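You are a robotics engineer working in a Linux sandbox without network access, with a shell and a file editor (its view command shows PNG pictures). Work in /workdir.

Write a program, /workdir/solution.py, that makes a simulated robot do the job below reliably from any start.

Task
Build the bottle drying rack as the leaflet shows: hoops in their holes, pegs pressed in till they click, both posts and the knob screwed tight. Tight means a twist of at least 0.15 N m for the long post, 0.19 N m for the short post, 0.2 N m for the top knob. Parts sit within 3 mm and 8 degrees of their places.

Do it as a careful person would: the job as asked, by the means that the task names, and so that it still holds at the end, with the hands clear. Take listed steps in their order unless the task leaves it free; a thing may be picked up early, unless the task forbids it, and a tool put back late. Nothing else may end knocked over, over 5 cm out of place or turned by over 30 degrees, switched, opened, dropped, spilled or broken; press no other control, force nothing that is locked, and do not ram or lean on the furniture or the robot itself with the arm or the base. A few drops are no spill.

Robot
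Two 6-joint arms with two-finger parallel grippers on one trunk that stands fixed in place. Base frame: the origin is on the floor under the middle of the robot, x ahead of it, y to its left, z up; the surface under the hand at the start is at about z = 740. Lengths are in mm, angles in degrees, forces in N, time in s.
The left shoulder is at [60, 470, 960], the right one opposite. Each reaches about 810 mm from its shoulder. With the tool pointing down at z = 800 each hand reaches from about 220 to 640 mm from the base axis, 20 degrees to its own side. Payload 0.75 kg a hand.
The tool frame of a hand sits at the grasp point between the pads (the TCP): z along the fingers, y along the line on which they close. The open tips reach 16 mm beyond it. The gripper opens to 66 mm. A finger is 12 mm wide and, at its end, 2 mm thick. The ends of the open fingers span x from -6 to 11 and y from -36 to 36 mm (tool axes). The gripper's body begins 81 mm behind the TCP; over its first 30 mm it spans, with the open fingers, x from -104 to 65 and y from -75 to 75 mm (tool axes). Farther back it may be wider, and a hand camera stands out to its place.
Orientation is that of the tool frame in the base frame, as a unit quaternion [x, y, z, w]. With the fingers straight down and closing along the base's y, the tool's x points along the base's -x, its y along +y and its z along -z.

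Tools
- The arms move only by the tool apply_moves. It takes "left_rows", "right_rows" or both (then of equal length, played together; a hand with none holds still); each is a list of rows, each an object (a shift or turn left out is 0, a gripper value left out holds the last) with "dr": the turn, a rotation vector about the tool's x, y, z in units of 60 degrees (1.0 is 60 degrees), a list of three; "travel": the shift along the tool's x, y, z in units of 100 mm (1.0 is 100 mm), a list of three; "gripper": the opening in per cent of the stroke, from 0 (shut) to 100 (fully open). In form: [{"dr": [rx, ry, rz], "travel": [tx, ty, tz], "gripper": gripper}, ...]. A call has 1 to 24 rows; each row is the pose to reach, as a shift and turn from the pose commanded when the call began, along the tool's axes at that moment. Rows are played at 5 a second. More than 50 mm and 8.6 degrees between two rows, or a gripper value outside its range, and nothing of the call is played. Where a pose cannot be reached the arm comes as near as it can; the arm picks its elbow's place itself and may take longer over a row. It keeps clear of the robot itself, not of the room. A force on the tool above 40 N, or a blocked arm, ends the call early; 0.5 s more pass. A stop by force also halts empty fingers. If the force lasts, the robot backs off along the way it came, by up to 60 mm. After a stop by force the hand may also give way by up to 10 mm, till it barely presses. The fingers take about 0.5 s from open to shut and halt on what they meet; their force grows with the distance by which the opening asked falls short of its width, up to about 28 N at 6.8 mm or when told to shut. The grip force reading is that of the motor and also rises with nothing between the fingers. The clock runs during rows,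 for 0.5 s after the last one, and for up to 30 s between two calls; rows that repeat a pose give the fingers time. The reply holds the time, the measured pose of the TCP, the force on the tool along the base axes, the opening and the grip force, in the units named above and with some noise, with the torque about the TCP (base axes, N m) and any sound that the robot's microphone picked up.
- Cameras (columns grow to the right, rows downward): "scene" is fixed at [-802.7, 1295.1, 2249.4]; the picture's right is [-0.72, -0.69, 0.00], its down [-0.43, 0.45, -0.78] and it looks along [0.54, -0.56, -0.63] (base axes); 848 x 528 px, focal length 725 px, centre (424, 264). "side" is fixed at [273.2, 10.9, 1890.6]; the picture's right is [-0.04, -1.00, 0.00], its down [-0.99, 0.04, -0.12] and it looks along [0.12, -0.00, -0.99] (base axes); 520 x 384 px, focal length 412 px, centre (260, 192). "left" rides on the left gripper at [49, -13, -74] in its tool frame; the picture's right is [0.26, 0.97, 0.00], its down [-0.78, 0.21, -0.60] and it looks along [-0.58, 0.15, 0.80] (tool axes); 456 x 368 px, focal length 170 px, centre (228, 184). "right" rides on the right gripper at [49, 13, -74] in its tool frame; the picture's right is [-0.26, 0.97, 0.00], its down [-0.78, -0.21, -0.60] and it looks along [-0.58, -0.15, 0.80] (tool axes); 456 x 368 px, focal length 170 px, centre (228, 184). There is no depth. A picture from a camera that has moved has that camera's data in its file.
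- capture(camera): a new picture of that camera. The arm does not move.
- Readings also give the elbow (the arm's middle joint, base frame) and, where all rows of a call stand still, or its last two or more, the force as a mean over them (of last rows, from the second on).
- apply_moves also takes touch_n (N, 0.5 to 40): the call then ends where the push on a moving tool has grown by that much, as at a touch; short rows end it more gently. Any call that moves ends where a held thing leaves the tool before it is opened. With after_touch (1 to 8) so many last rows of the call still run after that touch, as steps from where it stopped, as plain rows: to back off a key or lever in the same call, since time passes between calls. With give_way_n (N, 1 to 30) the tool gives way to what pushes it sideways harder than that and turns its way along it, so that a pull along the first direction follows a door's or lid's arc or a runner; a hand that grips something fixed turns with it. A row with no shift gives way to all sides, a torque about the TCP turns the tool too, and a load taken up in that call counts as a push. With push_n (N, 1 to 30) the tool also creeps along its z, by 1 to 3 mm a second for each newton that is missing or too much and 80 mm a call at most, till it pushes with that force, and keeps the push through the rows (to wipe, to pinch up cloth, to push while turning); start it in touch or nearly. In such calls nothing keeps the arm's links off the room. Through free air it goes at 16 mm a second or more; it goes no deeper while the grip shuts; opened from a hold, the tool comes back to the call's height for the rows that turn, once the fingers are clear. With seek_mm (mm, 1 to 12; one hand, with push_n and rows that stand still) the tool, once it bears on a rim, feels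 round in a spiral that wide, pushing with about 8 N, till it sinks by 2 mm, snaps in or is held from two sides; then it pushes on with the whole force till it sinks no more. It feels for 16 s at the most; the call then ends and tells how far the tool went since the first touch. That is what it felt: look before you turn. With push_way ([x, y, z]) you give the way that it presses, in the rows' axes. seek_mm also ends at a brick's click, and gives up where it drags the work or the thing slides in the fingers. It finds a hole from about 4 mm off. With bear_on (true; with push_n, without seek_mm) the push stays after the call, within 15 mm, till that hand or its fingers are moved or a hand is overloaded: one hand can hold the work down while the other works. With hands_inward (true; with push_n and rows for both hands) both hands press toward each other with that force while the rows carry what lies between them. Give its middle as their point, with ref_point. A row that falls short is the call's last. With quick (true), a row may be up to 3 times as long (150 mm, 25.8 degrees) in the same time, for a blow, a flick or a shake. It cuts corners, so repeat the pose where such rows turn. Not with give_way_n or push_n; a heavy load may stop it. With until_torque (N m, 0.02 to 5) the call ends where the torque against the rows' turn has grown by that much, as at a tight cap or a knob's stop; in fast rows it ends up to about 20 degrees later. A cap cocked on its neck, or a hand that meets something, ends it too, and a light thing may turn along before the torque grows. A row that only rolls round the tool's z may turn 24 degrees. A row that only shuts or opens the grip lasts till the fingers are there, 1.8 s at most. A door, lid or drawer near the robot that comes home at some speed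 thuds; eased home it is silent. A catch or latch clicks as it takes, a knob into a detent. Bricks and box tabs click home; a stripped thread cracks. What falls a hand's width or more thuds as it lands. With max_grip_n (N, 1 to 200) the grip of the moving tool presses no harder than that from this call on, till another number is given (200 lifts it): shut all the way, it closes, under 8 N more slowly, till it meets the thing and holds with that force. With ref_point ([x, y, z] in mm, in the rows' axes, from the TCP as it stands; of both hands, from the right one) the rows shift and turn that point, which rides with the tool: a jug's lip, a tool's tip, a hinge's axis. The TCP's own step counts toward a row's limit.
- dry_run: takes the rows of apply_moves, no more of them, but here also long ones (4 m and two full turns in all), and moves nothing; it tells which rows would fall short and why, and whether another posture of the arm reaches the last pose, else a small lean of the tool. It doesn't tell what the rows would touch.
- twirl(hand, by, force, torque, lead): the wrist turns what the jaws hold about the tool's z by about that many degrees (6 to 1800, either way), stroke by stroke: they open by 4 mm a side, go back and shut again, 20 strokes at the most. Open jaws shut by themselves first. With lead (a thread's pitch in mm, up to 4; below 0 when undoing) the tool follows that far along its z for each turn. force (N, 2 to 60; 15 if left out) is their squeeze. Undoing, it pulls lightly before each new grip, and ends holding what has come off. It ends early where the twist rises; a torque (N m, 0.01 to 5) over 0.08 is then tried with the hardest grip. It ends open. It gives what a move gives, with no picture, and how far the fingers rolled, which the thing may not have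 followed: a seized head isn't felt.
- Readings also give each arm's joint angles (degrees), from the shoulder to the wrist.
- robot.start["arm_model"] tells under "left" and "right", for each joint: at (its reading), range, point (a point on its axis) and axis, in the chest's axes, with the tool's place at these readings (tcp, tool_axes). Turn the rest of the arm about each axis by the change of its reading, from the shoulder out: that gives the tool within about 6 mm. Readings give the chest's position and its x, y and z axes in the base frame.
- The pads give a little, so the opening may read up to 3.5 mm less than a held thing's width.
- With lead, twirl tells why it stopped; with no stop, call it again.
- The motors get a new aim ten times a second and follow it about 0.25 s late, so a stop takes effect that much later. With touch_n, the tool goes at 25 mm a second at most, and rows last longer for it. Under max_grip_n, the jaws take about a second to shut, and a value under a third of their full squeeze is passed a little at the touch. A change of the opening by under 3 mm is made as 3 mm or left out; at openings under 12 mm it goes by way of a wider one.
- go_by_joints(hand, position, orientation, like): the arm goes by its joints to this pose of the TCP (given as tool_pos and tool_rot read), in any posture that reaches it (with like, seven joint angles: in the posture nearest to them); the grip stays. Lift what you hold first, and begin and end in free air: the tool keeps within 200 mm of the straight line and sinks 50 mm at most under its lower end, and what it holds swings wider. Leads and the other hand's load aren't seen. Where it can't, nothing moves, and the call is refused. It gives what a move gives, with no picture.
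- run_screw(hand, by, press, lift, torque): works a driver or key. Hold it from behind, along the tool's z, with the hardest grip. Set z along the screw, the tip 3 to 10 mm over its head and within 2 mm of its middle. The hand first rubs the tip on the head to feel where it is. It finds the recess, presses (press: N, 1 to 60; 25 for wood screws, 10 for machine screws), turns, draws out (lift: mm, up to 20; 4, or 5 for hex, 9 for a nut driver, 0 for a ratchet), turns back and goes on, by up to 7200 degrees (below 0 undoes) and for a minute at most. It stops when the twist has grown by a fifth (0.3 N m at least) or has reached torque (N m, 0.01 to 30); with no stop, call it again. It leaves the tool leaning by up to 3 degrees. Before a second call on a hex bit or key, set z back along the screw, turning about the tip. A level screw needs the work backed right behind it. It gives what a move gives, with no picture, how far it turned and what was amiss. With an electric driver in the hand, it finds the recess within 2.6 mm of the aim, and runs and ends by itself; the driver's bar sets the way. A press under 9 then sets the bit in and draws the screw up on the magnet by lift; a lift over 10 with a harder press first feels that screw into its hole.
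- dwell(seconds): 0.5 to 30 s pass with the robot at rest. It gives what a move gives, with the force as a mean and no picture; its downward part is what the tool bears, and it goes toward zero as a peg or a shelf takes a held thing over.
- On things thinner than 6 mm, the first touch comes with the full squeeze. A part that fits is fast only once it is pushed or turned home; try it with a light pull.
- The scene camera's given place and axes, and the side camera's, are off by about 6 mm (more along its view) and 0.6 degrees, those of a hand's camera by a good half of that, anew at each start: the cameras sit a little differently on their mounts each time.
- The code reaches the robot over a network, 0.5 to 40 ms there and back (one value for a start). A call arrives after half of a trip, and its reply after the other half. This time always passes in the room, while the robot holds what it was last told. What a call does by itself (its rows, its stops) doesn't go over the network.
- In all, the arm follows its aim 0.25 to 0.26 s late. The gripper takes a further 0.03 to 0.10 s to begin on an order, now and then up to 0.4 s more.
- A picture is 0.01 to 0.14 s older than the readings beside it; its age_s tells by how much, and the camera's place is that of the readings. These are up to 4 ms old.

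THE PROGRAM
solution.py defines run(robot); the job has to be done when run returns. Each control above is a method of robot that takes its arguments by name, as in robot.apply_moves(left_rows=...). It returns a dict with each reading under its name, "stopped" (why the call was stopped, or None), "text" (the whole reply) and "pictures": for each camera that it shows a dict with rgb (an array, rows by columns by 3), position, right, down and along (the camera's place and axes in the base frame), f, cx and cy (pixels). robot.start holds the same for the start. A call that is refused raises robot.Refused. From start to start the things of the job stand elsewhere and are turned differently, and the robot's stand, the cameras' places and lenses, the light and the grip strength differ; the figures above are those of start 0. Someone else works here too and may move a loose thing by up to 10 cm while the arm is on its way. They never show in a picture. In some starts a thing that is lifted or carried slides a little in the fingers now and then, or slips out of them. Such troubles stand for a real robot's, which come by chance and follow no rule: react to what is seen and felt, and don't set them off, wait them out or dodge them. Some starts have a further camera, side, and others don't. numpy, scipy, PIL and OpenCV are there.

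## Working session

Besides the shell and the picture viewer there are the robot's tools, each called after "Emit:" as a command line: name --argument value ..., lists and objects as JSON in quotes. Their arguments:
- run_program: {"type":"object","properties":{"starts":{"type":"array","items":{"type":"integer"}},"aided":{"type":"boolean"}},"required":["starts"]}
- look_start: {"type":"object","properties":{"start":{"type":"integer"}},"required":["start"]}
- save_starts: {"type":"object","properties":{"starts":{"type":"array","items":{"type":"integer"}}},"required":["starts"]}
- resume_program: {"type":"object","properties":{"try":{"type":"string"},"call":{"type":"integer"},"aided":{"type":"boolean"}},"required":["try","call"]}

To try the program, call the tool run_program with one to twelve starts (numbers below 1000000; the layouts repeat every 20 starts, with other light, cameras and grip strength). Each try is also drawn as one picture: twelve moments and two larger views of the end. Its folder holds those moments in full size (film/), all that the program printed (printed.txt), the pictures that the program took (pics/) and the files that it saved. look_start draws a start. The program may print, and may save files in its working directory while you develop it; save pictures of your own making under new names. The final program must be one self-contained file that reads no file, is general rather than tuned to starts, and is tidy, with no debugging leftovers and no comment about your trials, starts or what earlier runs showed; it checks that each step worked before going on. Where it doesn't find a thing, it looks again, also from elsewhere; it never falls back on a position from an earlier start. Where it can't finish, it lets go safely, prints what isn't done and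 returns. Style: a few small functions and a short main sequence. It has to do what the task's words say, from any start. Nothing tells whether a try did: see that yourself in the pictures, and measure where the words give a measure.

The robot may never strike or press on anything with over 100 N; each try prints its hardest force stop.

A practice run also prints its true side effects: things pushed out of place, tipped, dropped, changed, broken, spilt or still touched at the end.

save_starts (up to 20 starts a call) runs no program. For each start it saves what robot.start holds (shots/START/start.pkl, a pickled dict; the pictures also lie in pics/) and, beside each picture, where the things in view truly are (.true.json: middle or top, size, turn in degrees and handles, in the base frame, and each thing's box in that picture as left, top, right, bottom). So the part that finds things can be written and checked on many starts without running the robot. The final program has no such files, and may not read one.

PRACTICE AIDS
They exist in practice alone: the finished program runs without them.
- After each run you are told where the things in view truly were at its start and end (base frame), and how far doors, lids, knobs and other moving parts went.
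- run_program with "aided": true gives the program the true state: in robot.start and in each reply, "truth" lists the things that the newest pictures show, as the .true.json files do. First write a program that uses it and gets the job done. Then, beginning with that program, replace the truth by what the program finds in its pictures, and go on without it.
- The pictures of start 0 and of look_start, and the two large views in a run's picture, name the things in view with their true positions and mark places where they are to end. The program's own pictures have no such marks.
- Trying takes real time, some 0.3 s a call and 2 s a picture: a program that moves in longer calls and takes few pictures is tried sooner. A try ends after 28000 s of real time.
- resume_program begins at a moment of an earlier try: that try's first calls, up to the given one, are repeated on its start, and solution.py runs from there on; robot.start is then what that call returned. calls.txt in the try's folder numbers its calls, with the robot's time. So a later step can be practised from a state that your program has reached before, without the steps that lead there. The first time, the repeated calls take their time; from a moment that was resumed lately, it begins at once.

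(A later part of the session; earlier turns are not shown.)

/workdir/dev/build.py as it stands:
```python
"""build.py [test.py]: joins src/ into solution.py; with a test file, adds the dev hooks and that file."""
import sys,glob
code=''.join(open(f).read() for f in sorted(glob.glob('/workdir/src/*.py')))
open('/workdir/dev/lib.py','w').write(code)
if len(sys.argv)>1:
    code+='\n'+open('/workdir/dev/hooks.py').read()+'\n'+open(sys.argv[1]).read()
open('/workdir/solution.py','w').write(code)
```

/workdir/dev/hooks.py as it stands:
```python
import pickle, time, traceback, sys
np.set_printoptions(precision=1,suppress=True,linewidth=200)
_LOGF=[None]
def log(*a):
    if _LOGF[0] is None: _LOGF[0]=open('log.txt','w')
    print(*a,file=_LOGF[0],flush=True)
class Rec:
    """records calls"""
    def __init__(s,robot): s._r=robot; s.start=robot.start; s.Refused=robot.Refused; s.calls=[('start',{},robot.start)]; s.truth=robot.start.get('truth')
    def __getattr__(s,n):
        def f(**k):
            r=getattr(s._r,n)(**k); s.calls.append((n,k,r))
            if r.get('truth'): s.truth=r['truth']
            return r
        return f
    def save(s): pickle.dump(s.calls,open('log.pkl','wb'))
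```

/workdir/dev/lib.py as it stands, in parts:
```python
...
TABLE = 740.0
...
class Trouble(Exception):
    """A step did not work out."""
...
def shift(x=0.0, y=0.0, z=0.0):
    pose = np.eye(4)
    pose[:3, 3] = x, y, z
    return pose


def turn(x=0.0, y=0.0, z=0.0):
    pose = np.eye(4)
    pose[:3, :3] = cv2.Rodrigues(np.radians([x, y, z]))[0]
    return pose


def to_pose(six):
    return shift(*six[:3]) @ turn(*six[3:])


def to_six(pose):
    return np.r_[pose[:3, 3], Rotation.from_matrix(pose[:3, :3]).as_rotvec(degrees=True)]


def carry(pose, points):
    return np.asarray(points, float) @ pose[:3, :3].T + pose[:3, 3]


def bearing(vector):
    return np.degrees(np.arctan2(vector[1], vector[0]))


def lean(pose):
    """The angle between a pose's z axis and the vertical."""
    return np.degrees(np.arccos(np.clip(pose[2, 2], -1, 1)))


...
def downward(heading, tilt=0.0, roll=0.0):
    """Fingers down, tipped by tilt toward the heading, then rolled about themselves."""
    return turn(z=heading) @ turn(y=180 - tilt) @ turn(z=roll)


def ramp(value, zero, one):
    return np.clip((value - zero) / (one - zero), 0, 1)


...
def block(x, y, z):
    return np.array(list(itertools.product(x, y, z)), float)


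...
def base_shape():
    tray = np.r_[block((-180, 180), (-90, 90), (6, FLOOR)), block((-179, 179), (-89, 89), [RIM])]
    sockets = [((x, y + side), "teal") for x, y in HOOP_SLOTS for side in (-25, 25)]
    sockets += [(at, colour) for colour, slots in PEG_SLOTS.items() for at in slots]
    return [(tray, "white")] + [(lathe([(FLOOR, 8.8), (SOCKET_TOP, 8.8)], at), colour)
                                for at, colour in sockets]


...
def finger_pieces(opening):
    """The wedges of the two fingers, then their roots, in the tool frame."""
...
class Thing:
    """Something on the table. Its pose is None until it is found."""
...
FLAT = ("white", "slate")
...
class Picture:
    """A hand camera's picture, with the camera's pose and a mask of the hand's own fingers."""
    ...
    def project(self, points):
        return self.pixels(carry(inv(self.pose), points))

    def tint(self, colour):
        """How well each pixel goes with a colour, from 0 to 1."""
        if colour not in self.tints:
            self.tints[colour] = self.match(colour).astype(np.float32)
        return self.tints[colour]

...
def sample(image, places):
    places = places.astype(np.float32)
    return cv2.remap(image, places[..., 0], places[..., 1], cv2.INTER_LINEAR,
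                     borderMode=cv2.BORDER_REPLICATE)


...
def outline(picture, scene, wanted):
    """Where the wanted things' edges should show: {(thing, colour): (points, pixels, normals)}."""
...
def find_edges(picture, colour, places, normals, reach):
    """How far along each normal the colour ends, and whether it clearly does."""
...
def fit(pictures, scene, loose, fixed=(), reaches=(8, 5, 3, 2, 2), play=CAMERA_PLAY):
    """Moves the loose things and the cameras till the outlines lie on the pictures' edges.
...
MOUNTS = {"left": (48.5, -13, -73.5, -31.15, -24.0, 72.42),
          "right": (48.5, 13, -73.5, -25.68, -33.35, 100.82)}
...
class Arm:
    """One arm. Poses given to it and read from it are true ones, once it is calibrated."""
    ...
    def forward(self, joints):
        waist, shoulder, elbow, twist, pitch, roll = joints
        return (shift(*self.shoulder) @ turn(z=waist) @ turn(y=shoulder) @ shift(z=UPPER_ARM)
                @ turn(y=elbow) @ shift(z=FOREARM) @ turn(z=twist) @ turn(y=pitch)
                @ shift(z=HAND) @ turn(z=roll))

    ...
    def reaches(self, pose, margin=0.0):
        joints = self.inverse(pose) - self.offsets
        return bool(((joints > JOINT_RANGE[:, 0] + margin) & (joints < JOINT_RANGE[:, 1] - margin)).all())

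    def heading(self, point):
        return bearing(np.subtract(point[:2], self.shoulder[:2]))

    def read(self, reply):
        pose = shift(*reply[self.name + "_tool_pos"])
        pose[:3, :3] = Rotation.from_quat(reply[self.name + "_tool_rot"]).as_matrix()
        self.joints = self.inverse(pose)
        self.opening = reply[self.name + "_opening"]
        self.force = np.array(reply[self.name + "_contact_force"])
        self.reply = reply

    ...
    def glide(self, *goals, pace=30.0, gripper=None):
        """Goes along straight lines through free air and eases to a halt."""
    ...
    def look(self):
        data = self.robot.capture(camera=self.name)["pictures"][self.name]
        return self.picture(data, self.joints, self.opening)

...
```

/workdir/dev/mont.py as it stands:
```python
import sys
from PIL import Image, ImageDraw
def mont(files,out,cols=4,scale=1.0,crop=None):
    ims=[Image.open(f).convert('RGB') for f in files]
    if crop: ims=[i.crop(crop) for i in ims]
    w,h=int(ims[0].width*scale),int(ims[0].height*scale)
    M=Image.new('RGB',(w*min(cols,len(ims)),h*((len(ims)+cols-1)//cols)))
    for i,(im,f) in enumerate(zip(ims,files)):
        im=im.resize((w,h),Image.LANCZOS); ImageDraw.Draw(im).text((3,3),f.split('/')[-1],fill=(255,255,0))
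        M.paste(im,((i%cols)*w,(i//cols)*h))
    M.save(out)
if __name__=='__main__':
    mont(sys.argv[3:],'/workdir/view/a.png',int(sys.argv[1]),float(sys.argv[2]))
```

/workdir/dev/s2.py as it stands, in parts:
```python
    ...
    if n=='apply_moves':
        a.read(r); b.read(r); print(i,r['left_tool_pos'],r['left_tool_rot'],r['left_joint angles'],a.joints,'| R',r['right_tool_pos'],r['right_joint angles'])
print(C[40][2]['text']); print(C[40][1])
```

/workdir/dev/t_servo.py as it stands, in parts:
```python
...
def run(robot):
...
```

```bash
cd /workdir && cat runs/006*/log.txt
```

```text
zero dp [-0.1 -0.1 -0.1 -0.   0.  -0. ] dq [-0.01  0.02 -0.05 -0.    0.03 -0.01] 0.9
zero dp [-0.2 -0.2 -0.1  0.  -0.  -0. ] dq [-0.01  0.04 -0.08 -0.    0.04 -0.01] 0.9
zero dp [-0.1 -0.1 -0.1  0.  -0.   0. ] dq [-0.01  0.02 -0.05 -0.    0.03 -0.01] 0.9
zero dp [-0.3 -0.1  0.1  0.  -0.  -0. ] dq [ 0.01  0.06 -0.07  0.    0.01  0.01] 0.9
zero dp [-0.1 -0.1 -0.1 -0.   0.   0. ] dq [-0.01  0.02 -0.05 -0.    0.03 -0.01] 0.9
dwell [-0.3  -0.3  -0.2   0.11 -0.11  0.  ]
dwell [-0.1 -0.2 -0.  -0.   0.   0. ]
dwell [-0.3  -0.2  -0.1   0.   -0.11  0.  ]
y+.5 dp [-0.6  -0.   -0.3   0.11 -0.11  0.  ] dq [ 0.06 -0.01 -0.04 -0.06 -0.1   0.08] 0.9
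y+.5 dp [-0.1 -0.1  0.  -0.   0.   0. ] dq [-0.01  0.02 -0.03  0.    0.01 -0.01] 0.9
y+.5 dp [ 0.  0. -0.  0. -0.  0.] dq [0. 0. 0. 0. 0. 0.] 0.9
y+.5 dp [-0.   0.2  0.1  0.  -0.   0. ] dq [ 0.03 -0.01  0.03 -0.   -0.02  0.03] 1.0
y+.5 dp [-0.   0.1  0.1  0.  -0.  -0. ] dq [ 0.01 -0.    0.02 -0.   -0.02  0.01] 0.9
y+.5 dp [-0.3   0.7   0.1  -0.11 -0.   -0.23] dq [ 0.06  0.03 -0.02  0.11  0.04 -0.2 ] 0.9
y+.5 dp [-0.   0.1 -0.  -0.   0.  -0. ] dq [ 0.01 -0.01  0.01  0.   -0.    0.01] 0.9
y+.5 dp [-0.5  1.1  0.2  0.  -0.  -0. ] dq [ 0.17  0.01  0.03  0.   -0.04  0.17] 0.9
y+.5 dp [-0.    0.1  -0.   -0.    0.    0.11] dq [ 0.01 -0.01  0.01  0.   -0.    0.13] 0.9
y+.5 dp [-0.6   1.5   0.2   0.11  0.    0.  ] dq [ 0.28 -0.03  0.09 -0.11 -0.1   0.31] 1.0
y+.5 dp [ 0.1   0.1   0.1  -0.11 -0.   -0.  ] dq [-0.04  0.01  0.    0.11  0.03 -0.07] 0.9
y+.5 dp [ 0.1  0.1  0.1 -0.   0.  -0. ] dq [ 0.01 -0.02  0.05 -0.   -0.03  0.01] 0.9
y+.5 dp [-0.    0.4   0.6  -0.    0.11 -0.  ] dq [ 0.07  0.07  0.02 -0.05  0.01  0.09] 0.9
y+.5 dp [-0.3  1.2  0.1 -0.   0.   0. ] dq [ 0.17 -0.03  0.07  0.   -0.03  0.17] 0.9
zero dp [ 0.1  0.1  0.1 -0.   0.  -0. ] dq [ 0.01 -0.02  0.05 -0.   -0.03  0.01] 1.0
zero dp [0.1 0.  0.  0.  0.  0. ] dq [-0.01 -0.02  0.02 -0.   -0.01 -0.01] 0.9
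zero dp [-0.   0.1  0.1  0.  -0.   0. ] dq [ 0.01 -0.    0.02  0.   -0.02  0.01] 0.9
zero dp [ 0.1  0.1  0.1  0.  -0.  -0. ] dq [ 0.01 -0.02  0.05 -0.   -0.03  0.01] 0.9
y-1 dp [ 0.2   0.1   0.   -0.    0.11 -0.  ] dq [ 0.02  0.03 -0.04 -0.05  0.12  0.04] 0.9
y-1 dp [ 0.  0.  0. -0.  0.  0.] dq [0. 0. 0. 0. 0. 0.] 1.0
y-1 dp [ 0.  -0.  -0.1  0.  -0.  -0. ] dq [ 0.   -0.01 -0.01  0.    0.02 -0.  ] 0.9
y-1 dp [ 0.  -0.3  0.  -0.   0.  -0. ] dq [-0.04  0.02 -0.03 -0.    0.01 -0.04] 0.9
y-1 dp [ 0.6  -1.4  -0.09 -0.    0.    0.11] dq [-0.21  0.   -0.02 -0.    0.02 -0.1 ] 0.9
y-1 dp [ 0.5  -1.3  -0.19 -0.    0.    0.  ] dq [-0.19  0.   -0.05 -0.    0.04 -0.19] 0.9
y-1 dp [ 0.4 -1.2  0.   0.  -0.   0. ] dq [-0.18  0.02 -0.04 -0.    0.01 -0.18] 0.9
y-1 dp [ 0.3 -1.2 -0.3 -0.   0.  -0. ] dq [-0.17  0.03 -0.1  -0.    0.07 -0.17] 1.0
y-1 dp [-0.1 -0.1 -0.1  0.  -0.   0. ] dq [-0.01  0.02 -0.05  0.    0.03 -0.01] 0.9
y-1 dp [ 0.3 -1.2 -0.1  0.  -0.  -0. ] dq [-0.17  0.04 -0.07 -0.    0.03 -0.17] 0.9
y-1 ramp dp [ 0.1 -1.8  0.   0.   0.   0. ] dq [-0.23  0.12 -0.17 -0.    0.05 -0.23] 2.1
y-1 ramp dp [-0.2  -0.6   0.5  -0.11  0.11 -0.  ] dq [-0.09  0.2  -0.19  0.06  0.14 -0.11] 2.1
y-1 ramp dp [-0.6  -0.8  -0.6   0.11 -0.23  0.  ] dq [-0.06 -0.03 -0.07 -0.01 -0.15 -0.06] 2.2
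y-1 ramp dp [ 0.4 -1.4 -0.1 -0.   0.  -0. ] dq [-0.2   0.04 -0.08 -0.    0.04 -0.2 ] 2.1
y-1 ramp dp [-0.3  -0.9   0.8  -0.11  0.23  0.11] dq [-0.1   0.32 -0.3   0.    0.24  0.02] 2.1
y-1 ramp dp [ 0.6 -1.5 -0.5  0.  -0.   0. ] dq [-0.22 -0.   -0.09 -0.    0.1  -0.22] 2.1
y-1 ramp dp [-0.31 -0.6   0.7   0.    0.   -0.11] dq [-0.06  0.13 -0.05 -0.   -0.08 -0.17] 2.1
y-1 ramp dp [-0.29 -1.   -1.    0.11 -0.11  0.  ] dq [-0.08 -0.02 -0.17 -0.05  0.04 -0.07] 2.2
z+2 ramp dp [-1.   -0.8   0.8   0.11 -0.23  0.  ] dq [-0.04  0.11  0.01 -0.   -0.37 -0.04] 2.1
z+2 ramp dp [-1.3  -0.5   0.6   0.11 -0.34  0.  ] dq [-0.01  0.06  0.04  0.05 -0.45 -0.02] 2.1
z+2 ramp dp [-0.39 -0.39  1.3   0.   -0.    0.  ] dq [-0.03  0.17  0.02 -0.   -0.19 -0.02] 2.1
z+2 ramp dp [-0.3  -0.2   0.7  -0.   -0.11  0.  ] dq [-0.03  0.04  0.09  0.05 -0.23 -0.05] 2.1
z+2 ramp dp [-0.28 -0.48  2.6   0.11 -0.11  0.  ] dq [-0.02  0.13  0.33 -0.05 -0.61 -0.  ] 2.1
z+2 ramp dp [ 1.12  0.12  2.29 -0.    0.11 -0.  ] dq [-0.03  0.01  0.45 -0.05 -0.35 -0.01] 2.2
z+2 ramp dp [-0.49 -0.38  2.01  0.   -0.   -0.  ] dq [-0.02  0.23  0.07 -0.   -0.3  -0.02] 2.1
z+2 ramp dp [-0.19 -0.19  1.7  -0.11 -0.    0.  ] dq [-0.06  0.18  0.08  0.11 -0.21 -0.09] 2.1
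dither dp [ 1.93 -0.27  4.19 -0.23  0.57 -0.  ] dq [-0.13  0.35  0.33 -0.05 -0.07 -0.11] 3.7
dither dp [ 1.89  0.9   2.11 -0.23  0.34 -0.  ] dq [-0.03  0.01  0.41  0.05 -0.01 -0.05] 3.8
dither dp [-1.79  0.5  -1.42  0.12 -0.34 -0.11] dq [ 0.15 -0.06 -0.2   0.05 -0.1   0.02] 3.7
dither dp [-0.01 -0.7   1.8  -0.    0.23  0.11] dq [-0.04  0.29 -0.06 -0.11 -0.02  0.11] 3.7
dither dp [ 0.41  0.8  -0.8  -0.    0.   -0.  ] dq [ 0.07 -0.18  0.1   0.    0.08  0.07] 3.7
dither dp [ 0.2  -0.6   0.3  -0.11  0.11 -0.  ] dq [-0.11  0.13 -0.13  0.05  0.15 -0.13] 3.7
zero1 dp [-0.1  0.  -0.   0.  -0.   0. ] dq [ 0.01  0.02 -0.02  0.    0.01  0.01] 0.7
zero1 dp [ 0.   0.  -0.1  0.  -0.  -0. ] dq [ 0.   -0.01 -0.01  0.    0.02 -0.  ] 0.8
zero1 dp [-0.1   0.   -0.   -0.   -0.11 -0.  ] dq [-0.02 -0.05  0.07  0.05 -0.12 -0.04] 0.7
zero1 dp [ 0.   0.  -0.1  0.  -0.   0. ] dq [ 0.   -0.01 -0.01  0.    0.02 -0.  ] 0.7
zero12 dp [-0.1 -0.1 -0.2  0.  -0.  -0. ] dq [-0.01  0.01 -0.06 -0.    0.05 -0.01] 2.9
zero12 dp [-0.2   0.   -0.1   0.11  0.    0.  ] dq [ 0.06 -0.01 -0.01 -0.11 -0.03  0.1 ] 2.9
zero12 dp [ 0.1 -0.1 -0.3  0.   0.   0. ] dq [-0.02 -0.03 -0.02 -0.    0.05 -0.02] 3.0
zero12 dp [ 0.    0.   -0.1   0.   -0.11 -0.  ] dq [-0.02 -0.07  0.08  0.05 -0.11 -0.04] 2.9
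grip dp [-0.5   0.2  -0.   -0.11 -0.   -0.  ] dq [ 0.01  0.1  -0.14  0.11  0.1  -0.03] 1.1
grip dp [ 0.2  -0.5  -0.1   0.11  0.    0.  ] dq [-0.02 -0.03  0.02 -0.11 -0.04  0.01] 1.3
grip dp [-0.8   0.5   0.1   0.   -0.11  0.  ] dq [ 0.09  0.03 -0.02  0.05 -0.11  0.07] 1.1
grip dp [ 0.3  -0.5   0.    0.11  0.   -0.11] dq [-0.03 -0.04  0.06 -0.11 -0.07 -0.11] 1.1
```

```bash
cd /workdir; python3 dev/mont.py 4 0.8 $(ls runs/005_start1/pics/0*_right.png | tail -n +2) $(ls runs/005_start1/pics/0*_left.png | tail -n +2)
```

```text
(no output)
```

View /workdir/view/a.png

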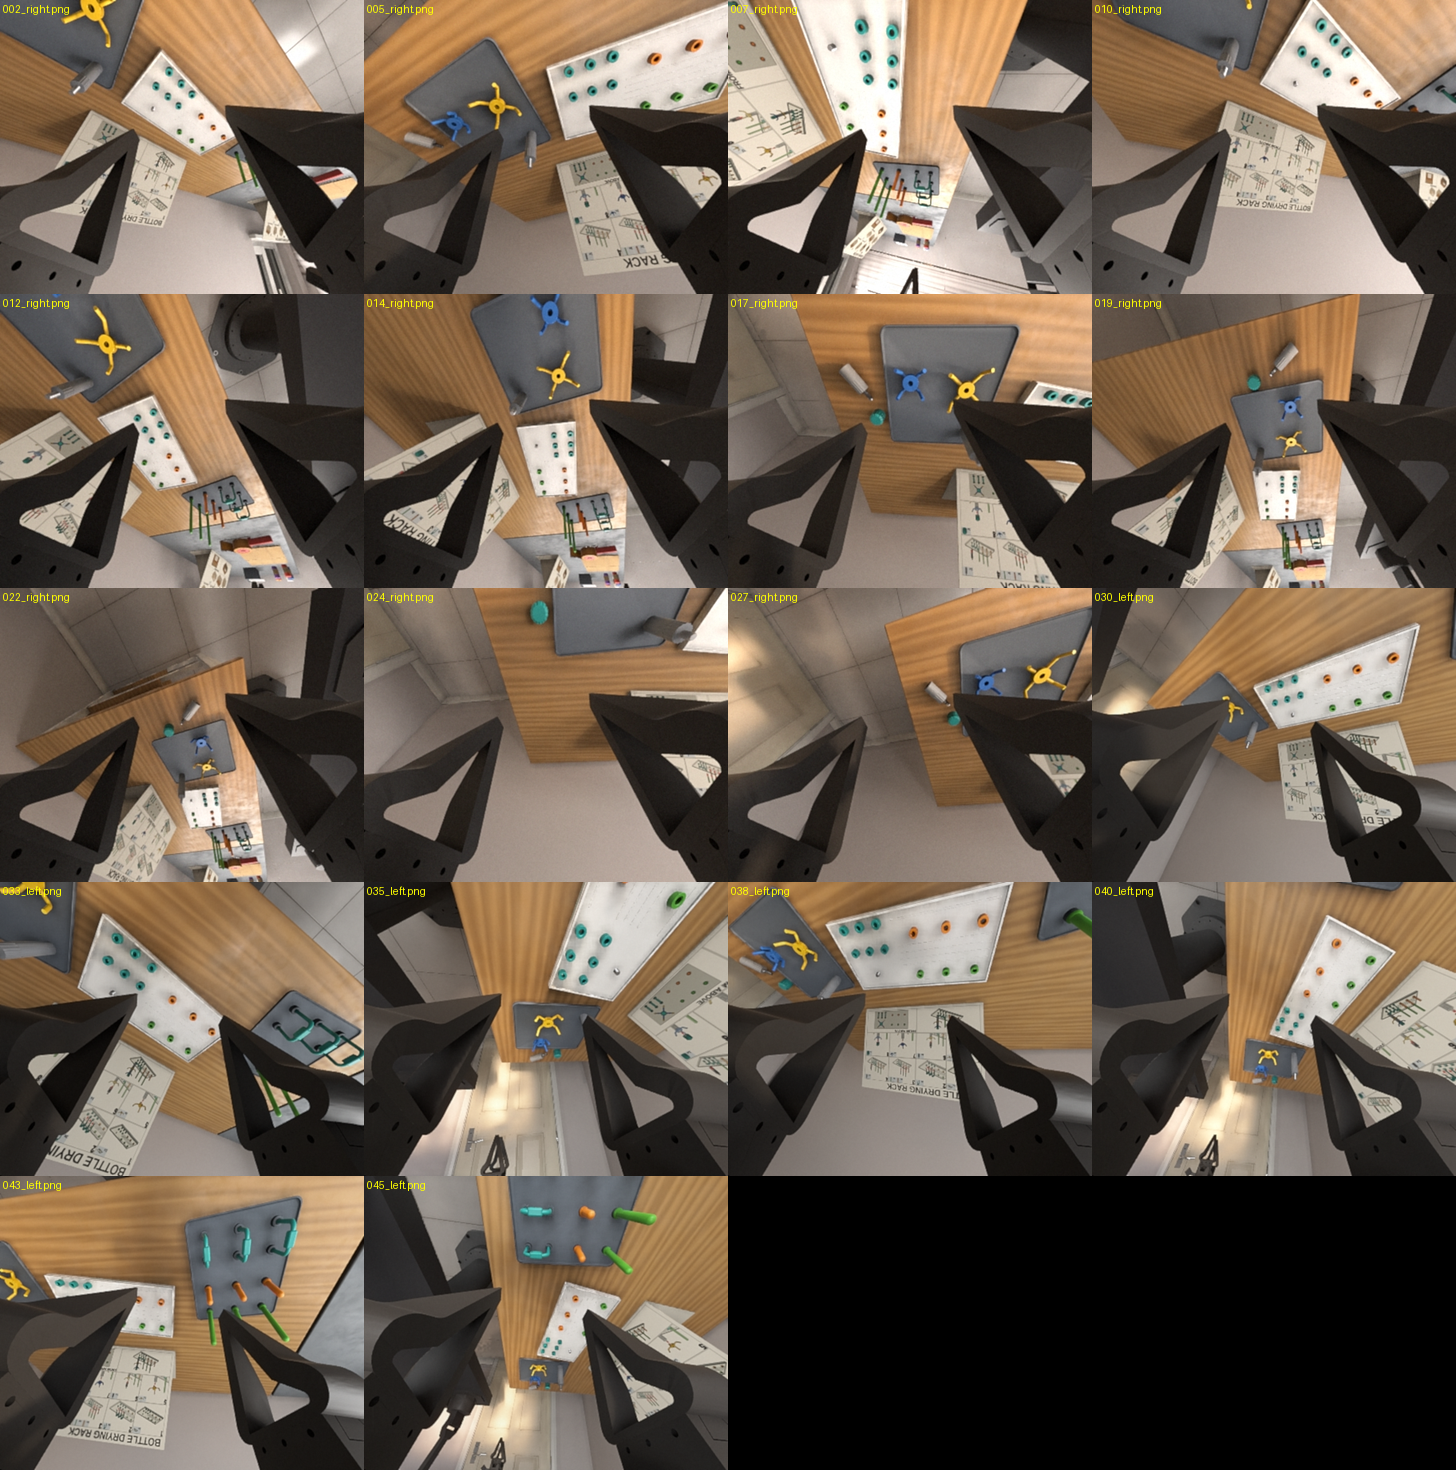

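```bash
cd /workdir && cat > src/35_search.py <<'EOF'
GRID = 3.0


def probes(shape):
    """Points inside the shape that should show its colours, and points round it that should not."""
    found = []
    for points, colour in shape:
        middle = (points.min(0) + points.max(0)) / 2
        axes = np.linalg.svd(points - middle, full_matrices=False)[2]
        spans = abs((points - middle) @ axes.T).max(0)
        if colour in FLAT:
            inside = middle + block(*[np.linspace(-.85, .85, 4)] * 2, [0]) * (points - middle).max(0)
            found += [(point, colour, 0.5) for point in inside]
        elif colour != "steel":
            count = int(spans[0] / 12)
            found += [(middle + axes[0] * 10 * i, colour, 1.0) for i in range(-count, count + 1)]
    return found


def layer(pictures, colour, height, xs, ys, slack):
    """Seen from above: how well each place at that height has the colour, in all pictures."""
    places = np.stack(np.broadcast_arrays(xs[None], ys[:, None], height), axis=2)
    total, count = 0.0, 0.0
    for picture in pictures:
        seen = carry(inv(picture.pose), places)
        pixels = picture.pixels(seen)
        inside = (abs(pixels - picture.centre) < picture.centre).all(2) & (seen[..., 2] > 40)
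        weight = inside * (1 - sample(picture.blind.astype(np.float32), pixels)) * ramp(seen[..., 2], 900, 300)
        total, count = total + weight * sample(picture.tint(colour), pixels), count + weight
    view = ((total + 0.02) / (count + 0.1)).astype(np.float32)
    wide = 2 * int(slack / GRID) + 1
    return cv2.GaussianBlur(cv2.dilate(view, np.ones((wide, wide))), (0, 0), 0.5 + slack / GRID / 2)


def search(pictures, shape, stance, yaws, area, slack=0.0, count=4):
    """The poses in the area (x, x, y, y) at which the shape's colours fit best, best first."""
    marks = [(carry(stance, point), colour, weight) for point, colour, weight in probes(shape)]
    border = int(max(norm(mark[0][:2]) for mark in marks) / GRID) + 2
    xs, ys = (np.arange(low - border * GRID, high + border * GRID, GRID) for low, high in (area[:2], area[2:]))
    rows, columns = len(ys) - 2 * border, len(xs) - 2 * border
    layers, scores = {}, np.zeros((len(yaws), rows, columns), np.float32)
    for point, colour, weight in marks:
        key = colour, 4 * round(point[2] / 4)
        if key not in layers:
            layers[key] = layer(pictures, *key, xs, ys, slack)
        for score, yaw in zip(scores, yaws):
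            x, y = np.round(carry(turn(z=yaw), point)[:2] / GRID).astype(int) + border
            score += weight * layers[key][y:y + rows, x:x + columns]
    best, found = scores.max(0) / sum(max(mark[2], 0) for mark in marks), []
    for _ in range(count):
        y, x = np.unravel_index(best.argmax(), best.shape)
        pose = shift(xs[x + border], ys[y + border]) @ turn(z=yaws[scores[:, y, x].argmax()]) @ stance
        found.append((float(best[y, x]), pose))
        cv2.circle(best, (int(x), int(y)), 8, -1, -1)
    return found


EOF
cat > dev/off.py <<'EOF'
"""offline helpers"""
import sys,pickle,time,glob; sys.path.insert(0,'/workdir/dev')
from lib import *
import lib
np.set_printoptions(precision=1,suppress=True,linewidth=200)
def load(run):
    C=pickle.load(open(glob.glob(f'/workdir/runs/{run}*/log.pkl')[0] if not run.endswith('.pkl') else run,'rb'))
    class R: start=C[0][2]
    A={n:Arm(R,n) for n in ('left','right')}; P=[]; truth={}
    for i,(n,k,r) in enumerate(C):
        if 'left_tool_pos' in r:
            for a in A.values(): a.read(r)
        if n=='capture' and k['camera'] in A:
            a=A[k['camera']]; p=a.picture(r['pictures'][a.name],a.joints,a.opening); p.arm=a; p.n=i; p.truth=r.get('truth'); P.append(p)
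    return C,A,P
def draw(p,scene,k=2,edges=False):
    im=cv2.resize(p.rgb.astype(np.uint8),None,fx=k,fy=k,interpolation=cv2.INTER_CUBIC)
    for (t,c),(pts,pl,nr) in outline(p,scene,set(scene)).items():
        miss,clear=find_edges(p,c,pl,nr,2)
        for q,m,cl in zip(pl,miss,clear):
            cv2.circle(im,tuple(np.round(((q+.5)*k-.5)*16).astype(int)),10,(255,0,255) if cl and abs(m)<1 else (255,0,0),-1,cv2.LINE_AA,4)
    cs,_=cv2.findContours(cv2.resize(p.blind.astype(np.uint8),None,fx=k,fy=k,interpolation=cv2.INTER_NEAREST),cv2.RETR_LIST,cv2.CHAIN_APPROX_NONE)
    cv2.drawContours(im,cs,-1,(0,255,255),1)
    cv2.putText(im,str(getattr(p,'n','')),(3,14),0,.5,(255,255,0),1)
    return im
def show(ims,cols=3,name='a'):
    h=max(i.shape[0] for i in ims); w=max(i.shape[1] for i in ims)
    M=np.zeros((h*((len(ims)+cols-1)//cols),w*min(cols,len(ims)),3),np.uint8)
    for i,im in enumerate(ims):
        if im.ndim==2: im=np.repeat((np.clip(im,0,1)*255).astype(np.uint8)[...,None],3,2)
        M[(i//cols)*h:(i//cols)*h+im.shape[0],(i%cols)*w:(i%cols)*w+im.shape[1]]=im
    cv2.imwrite(f'/workdir/view/{name}.png',M[...,::-1])
def xyw(pose): return np.r_[pose[:3,3],bearing(pose[:,0]),lean(pose)]
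EOF
cat > dev/o1.py <<'EOF'
from off import *
C,A,P=load('005')
base=Thing('base',base_shape()); ims=[]
for p in P:
    t=time.time(); f=search([p],base.shape,shift(z=TABLE),np.arange(0,360,4),(300,650,-250,250),slack=6,count=2)
    base.pose=f[0][1]; t1=time.time()
    q=fit([p],[base],{},[base],reaches=(12,10,8,5,3,2,2),play=(20,20,20,4,4,4))
    print(p.n,round(f[0][0],2),round(f[1][0],2),xyw(base.pose),q,round(t1-t,2),round(time.time()-t1,2))
    ims.append(draw(p,[base],1))
show(ims,4)
EOF
python3 dev/build.py; cd dev; python3 o1.py
```

```text
2 0.89 0.6 [ 558.   86.  740. -100.    0.] {base: (np.float64(0.9097472924187726), 277)} 0.09 0.02
4 0.85 0.63 [ 564.   86.  740. -100.    0.] {base: (np.float64(0.965034965034965), 286)} 0.08 0.02
6 0.85 0.63 [ 561.   74.  740. -104.    0.] {base: (np.float64(0.939622641509434), 265)} 0.08 0.02
8 0.72 0.61 [ 564.   98.  740. -100.    0.] {base: (np.float64(0.7292576419213974), 229)} 0.08 0.02
10 0.88 0.57 [ 558.   80.  740. -100.    0.] {base: (np.float64(0.8770491803278688), 244)} 0.08 0.02
12 0.78 0.6 [ 567.  104.  740. -100.    0.] {base: (np.float64(0.6853448275862069), 232)} 0.08 0.02
14 0.43 0.41 [459. -85. 740.  84.   0.] {base: (np.float64(0.15343915343915343), 189)} 0.08 0.02
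16 0.5 0.47 [ 576.   83.  740. -104.    0.] {base: (np.float64(0.6363636363636364), 165)} 0.08 0.02
18 0.4 0.39 [ 591.  107.  740. -104.    0.] {base: (np.float64(0.5075757575757576), 132)} 0.08 0.02
20 0.37 0.36 [576. -97. 740.  96.   0.] {base: (np.float64(0.05263157894736842), 209)} 0.08 0.02
22 0.36 0.35 [ 516. -235.  740. -124.    0.] {base: (np.float64(0.07476635514018691), 214)} 0.08 0.02
25 0.9 0.64 [ 591.   83.  740. -104.    0.] {base: (np.float64(0.8909774436090225), 266)} 0.07 0.02
27 0.89 0.64 [ 582.   86.  740. -104.    0.] {base: (np.float64(0.916030534351145), 262)} 0.07 0.02
29 0.61 0.55 [ 588.   71.  740. -104.    0.] {base: (np.float64(0.9954128440366973), 218)} 0.07 0.02
31 0.91 0.63 [ 582.   89.  740. -104.    0.] {base: (np.float64(0.9703947368421053), 304)} 0.08 0.02
33 0.87 0.62 [ 579.   95.  740. -104.    0.] {base: (np.float64(0.9235668789808917), 314)} 0.08 0.02
35 0.56 0.54 [ 561.  104.  740. -104.    0.] {base: (np.float64(0.927461139896373), 193)} 0.08 0.02
37 0.68 0.61 [ 552.  113.  740. -100.    0.] {base: (np.float64(0.9637305699481865), 193)} 0.08 0.02
```

```bash
cd /workdir && cat > dev/o2.py <<'EOF'
from off import *
C,A,P=load(sys.argv[1])
base=Thing('base',base_shape())
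def finger_view(arm,pictures):
    data,_,opening=pictures[0].taken
    rgb=np.mean([p.rgb for p in pictures],axis=0)
    picture=Picture({**data,'rgb':rgb},to_pose(MOUNTS[arm.name]),[])
    pieces=[(piece,'black') for piece in finger_pieces(opening)]
    tips,roots=Thing('tips',pieces[:2],np.eye(4)),Thing('roots',pieces[2:],np.eye(4))
    q=fit([picture],[tips,roots],{},[tips],reaches=(16,12,8,5,3,2,2),play=(4,4,8,.5,.5,.5))
    print(arm.name,q,to_six(inv(to_pose(MOUNTS[arm.name]))@picture.pose))
    return picture,tips
ims=[]
for a in A.values():
    p,t=finger_view(a,[p for p in P if p.arm is a]); ims.append(draw(p,[t],2))
    for k in range(3):
        p,t=finger_view(a,[p for p in P if p.arm is a][k:k+1])
    ims.append(draw(p,[t],2))
show(ims,2)
EOF
cd dev; python3 o2.py 005
```

```text
left {tips: (np.float64(1.0), 187)} [ 1.8 -2.1 -4.3 -0.3 -0.  -0.3]
left {tips: (np.float64(0.9202127659574468), 188)} [ 1.5 -2.2 -4.3 -0.4  0.1 -0.3]
left {tips: (np.float64(1.0), 187)} [ 1.8 -2.  -4.3 -0.2  0.  -0.3]
left {tips: (np.float64(0.8648648648648649), 185)} [ 1.7 -1.9 -4.5 -0.2  0.1 -0.3]
right {tips: (np.float64(1.0), 198)} [ 2.   0.8  2.3 -0.1 -0.3  0. ]
right {tips: (np.float64(0.9540816326530612), 196)} [ 1.9  0.8  2.2 -0.1 -0.3  0. ]
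right {tips: (np.float64(0.9796954314720813), 197)} [ 1.7  0.9  2.1 -0.  -0.3 -0. ]
right {tips: (np.float64(0.98989898989899), 198)} [ 2.   0.7  2.4 -0.1 -0.4  0. ]
```

View /workdir/view/a.png

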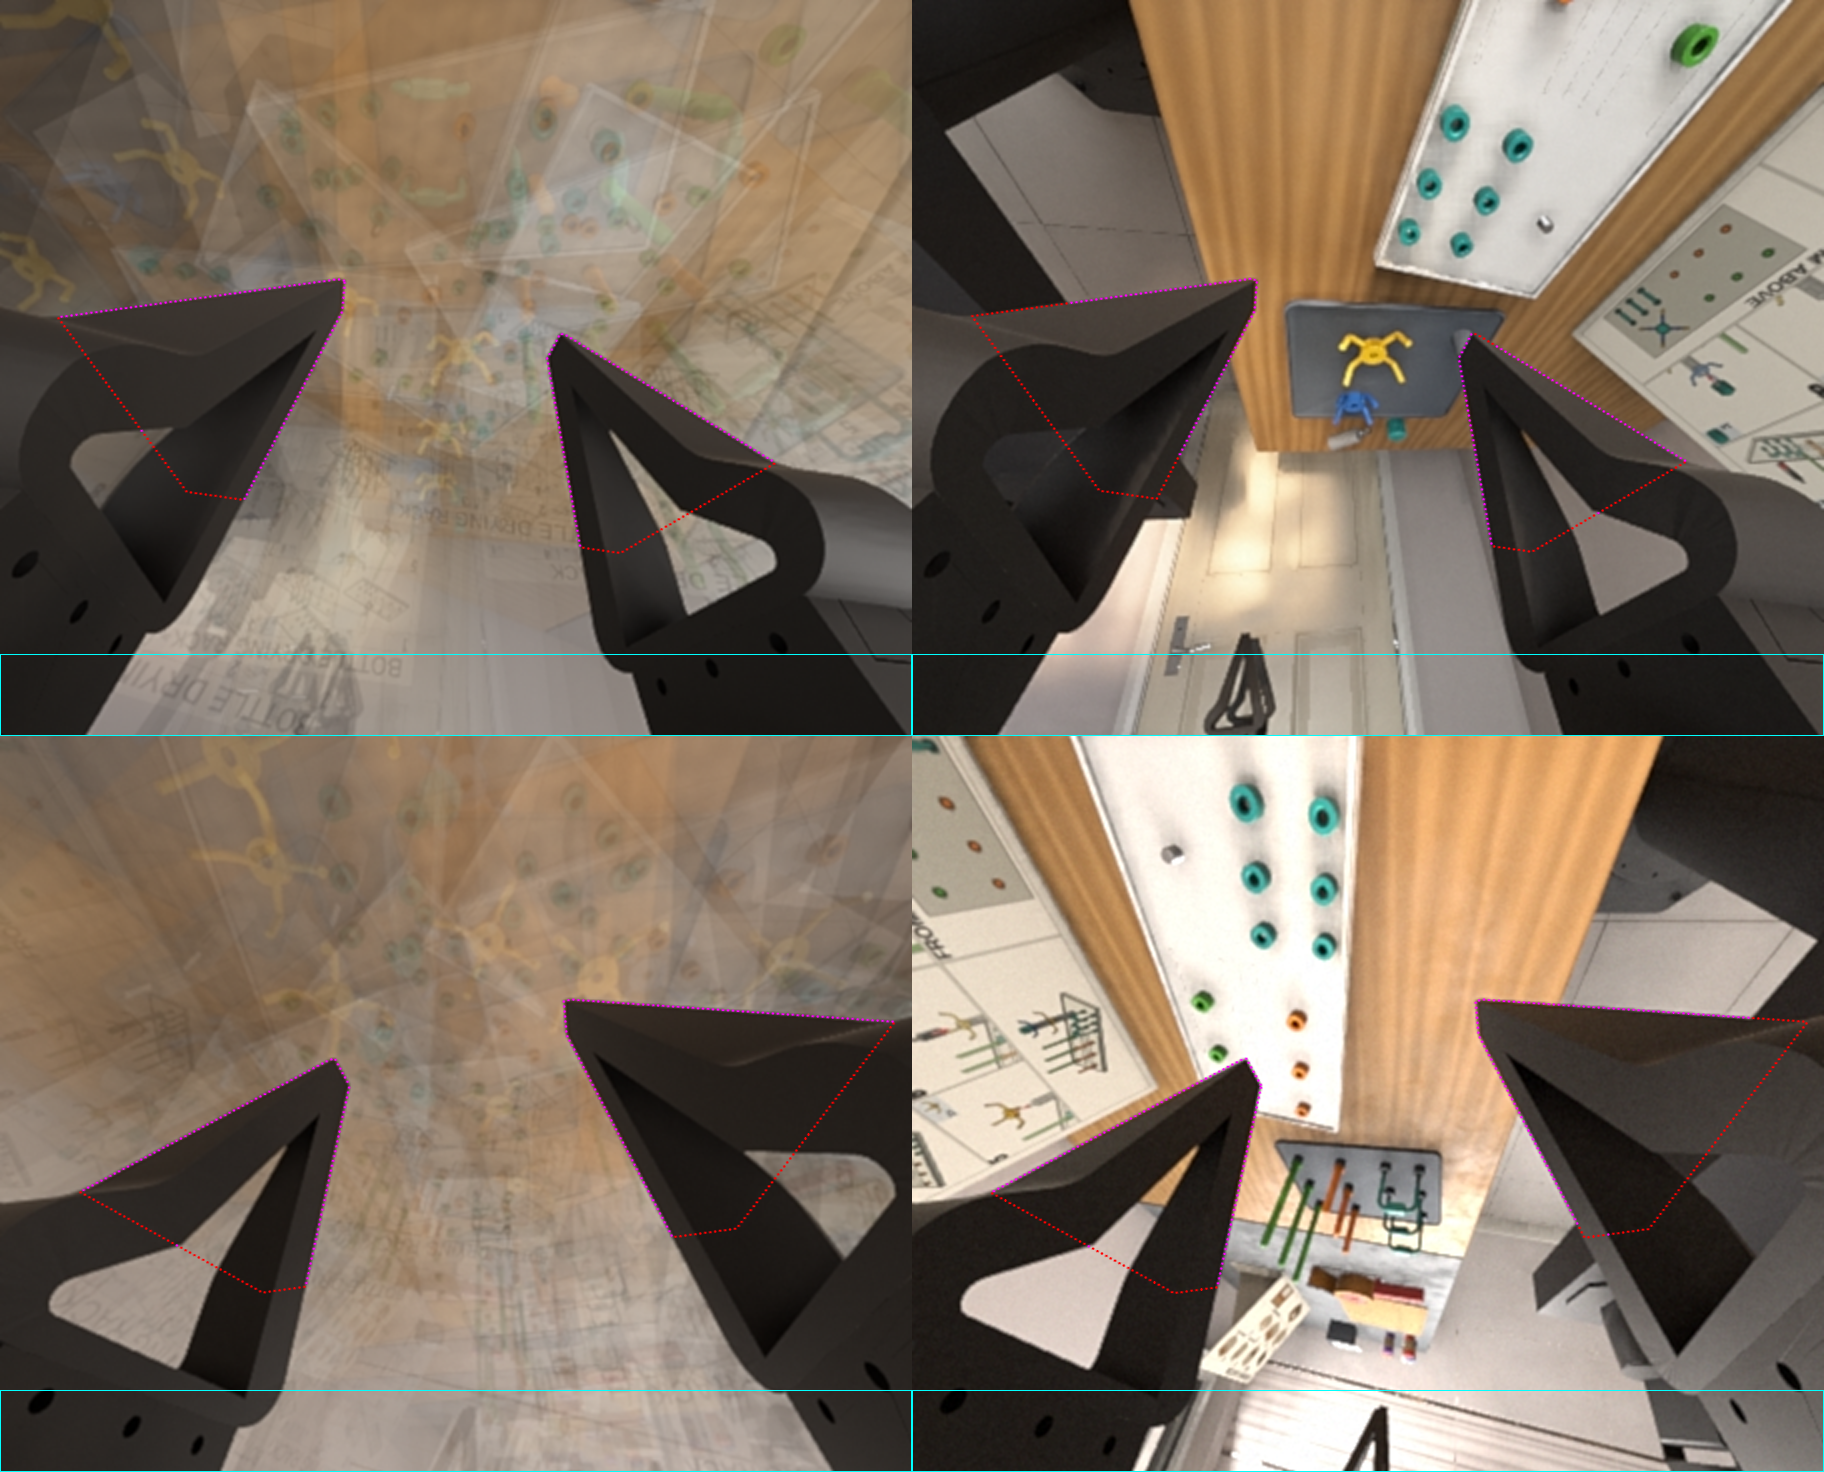

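```bash
cd /workdir && cat > src/45_calibration.py <<'EOF'
# ------------------------------------------------------------------ calibration

def view_pose(arm, target, distance, roll=0.0, tilt=0.0):
    """A pose from which the camera sees the target clear of the fingers."""
    for tilt in np.arange(tilt, 50, 5):
        pose = shift(*target) @ downward(arm.heading(target), tilt, roll) @ shift(distance / 12, 0, -distance)
        if arm.reaches(pose, margin=10):
            return pose
    raise Trouble(f"the {arm.name} arm cannot look at {np.round(target)}")


def sight_fingers(arm, pictures):
    """Finds the camera's place on the hand from the fingers, which all pictures share."""
    data, _, opening = pictures[0].taken
    blend = Picture({**data, "rgb": np.mean([picture.rgb for picture in pictures], axis=0)}, arm.mount, [])
    pieces = [(piece, "black") for piece in finger_pieces(opening)]
    tips, roots = Thing("tips", pieces[:2], np.eye(4)), Thing("roots", pieces[2:], np.eye(4))
    quality = fit([blend], [tips, roots], {}, [tips], (16, 12, 8, 5, 3, 2, 2), (4, 4, 8, .5, .5, .5))
    if quality[tips][0] < 0.6:
        raise Trouble(f"the {arm.name} camera does not show the fingers")
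    arm.mount = blend.pose
    return blend, np.concatenate([piece for piece, _ in tips.shape])


def sight_base(picture, base):
    """Finds the base in one picture. Returns its pose, and leaves the camera's true to it."""
    for _, pose in search([picture], base.shape, shift(z=TABLE), np.arange(0, 360, 4),
                          (250, 720, -300, 300), slack=6, count=2):
        seen, start = Thing(base.name, base.shape, pose), picture.pose
        share, length = fit([picture], [seen], {}, [seen], (12, 10, 8, 5, 3, 2, 2), (20, 20, 20, 4, 4, 4))[seen]
        if share > 0.75 and length > 180:
            picture.pose = inv(pose) @ picture.pose
            return pose
        picture.pose = start
    return None


def gather_views(arm, base):
    """Pictures of the base from all sorts of postures, with the camera posed in the base's axes."""
    views, side = [], arm.side
    guesses = itertools.cycle([(450, 30 * side), (520, 60 * side), (400, -40 * side), (500, -80 * side)])
    postures = [(310, 0, 0), (230, 60, 0), (210, -55, 10), (290, -100, 0), (190, 15, 25), (280, 100, 10)]
    target = None
    for distance, roll, tilt in postures * 2:
        aim = (*next(guesses), TABLE) if target is None else target
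        arm.glide(view_pose(arm, aim, distance if target is not None else 310, -side * roll, tilt))
        picture = arm.look()
        pose = sight_base(picture, base)
        if pose is not None:
            base.pose, target = pose, np.minimum(pose[:3, 3], (520, np.inf, np.inf))
            views.append(picture)
        if len(views) == len(postures):
            break
    if len(views) < 4:
        raise Trouble(f"the {arm.name} camera does not find the rack base")
    return views


def solve_offsets(views, fingers, base):
    """Fits the joints' offsets and the cameras' mounts so that all views agree on the base."""
    marks = np.array([points.mean(0) for points, _ in base.shape] + list(base.shape[0][0][-4:]))
    start = base.pose

    def misses(guess):
        base.pose = start @ shift(*guess[:2]) @ turn(z=guess[2])
        found = [guess[:3] / 100]
        for arm, own in zip(views, guess[3:].reshape(-1, 12)):
            blend, tips = fingers[arm]
            arm.offsets, arm.mount = own[:6], blend.pose @ to_pose(own[6:])
            found += [own / np.repeat([3, 3, 3, 0.6], 3),
                      blend.pixels(carry(inv(arm.mount), tips)) - blend.project(tips)]
            for picture in views[arm]:
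                camera = arm.forward(picture.taken[1] + arm.offsets) @ arm.mount
                seen = picture.project(marks)
                inside = (abs(seen - picture.centre) < picture.centre).all(1)
                found.append((picture.pixels(carry(inv(camera) @ base.pose, marks)) - seen)[inside])
        return np.concatenate([part.ravel() for part in found])

    best = least_squares(misses, np.zeros(3 + 12 * len(views)), loss="soft_l1", f_scale=0.7)
    return np.median(abs(misses(best.x)))


EOF
cat > dev/o3.py <<'EOF'
from off import *
C,A,P=load(sys.argv[1])
base=Thing('base',base_shape()); views={a:[] for a in A.values()}
t=time.time()
for p in P:
    pose=sight_base(p,base)
    if pose is not None: base.pose=pose; views[p.arm].append(p)
print([len(v) for v in views.values()],time.time()-t)
fingers={a:sight_fingers(a,v) for a,v in views.items()}
print(solve_offsets(views,fingers,base),xyw(base.pose),time.time()-t)
np.set_printoptions(precision=2)
for a in A.values():
    print(a.name,a.offsets,to_six(inv(fingers[a][0].pose)@a.mount))
    for p in views[a]: print('  ',p.n,to_six(inv(a.forward(p.taken[1]+a.offsets)@a.mount)@base.pose@p.pose))
print([t for t in C[0][2]['truth'] if t['name']=='rack base'])
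EOF
python3 dev/build.py; cd dev; python3 o3.py 005
```

```text
[7, 4] 2.254572629928589
0.10789352892453508 [559.6  66.5 740.  -99.6   0. ] 3.00217866897583
left [ 1.16 -0.19  0.07 -5.2   0.19  0.33] [ 0.11  0.03 -0.01  0.02 -0.06  0.  ]
   25 [-1.92 -1.21  0.79 -0.15  0.26  0.11]
   27 [ 2.13 -1.61  0.67 -0.26 -0.28 -0.28]
   29 [-1.26  0.17  0.46  0.12  0.13  0.24]
   31 [-0.48 -1.02  0.09 -0.08  0.01  0.07]
   33 [-3.24  3.04  1.1   0.39  0.42  0.06]
   35 [-2.4   1.43 -2.77  0.1   0.33  0.17]
   37 [-3.16  3.71 -0.96  0.43  0.39  0.03]
right [ 0.94 -0.76  0.75 -2.75  1.28 -0.62] [ 0.31 -0.11  0.04 -0.08 -0.18 -0.  ]
   2 [-3.43 11.13 -1.5   1.26  0.31  0.66]
   4 [-0.94 -0.53  1.92  0.09  0.22  0.1 ]
   6 [-0.99  0.21 -0.    0.    0.12  0.12]
   10 [-1.16  3.64 -5.12  0.49  0.29  0.36]
[{'name': 'rack base', 'centre': [565.0, 74.0, 755.0], 'size': [360.0, 180.0, 31.0], 'yaw': -99.0, 'tilt': 0, 'foot_top_z': [740.0, 771.0]}]
```

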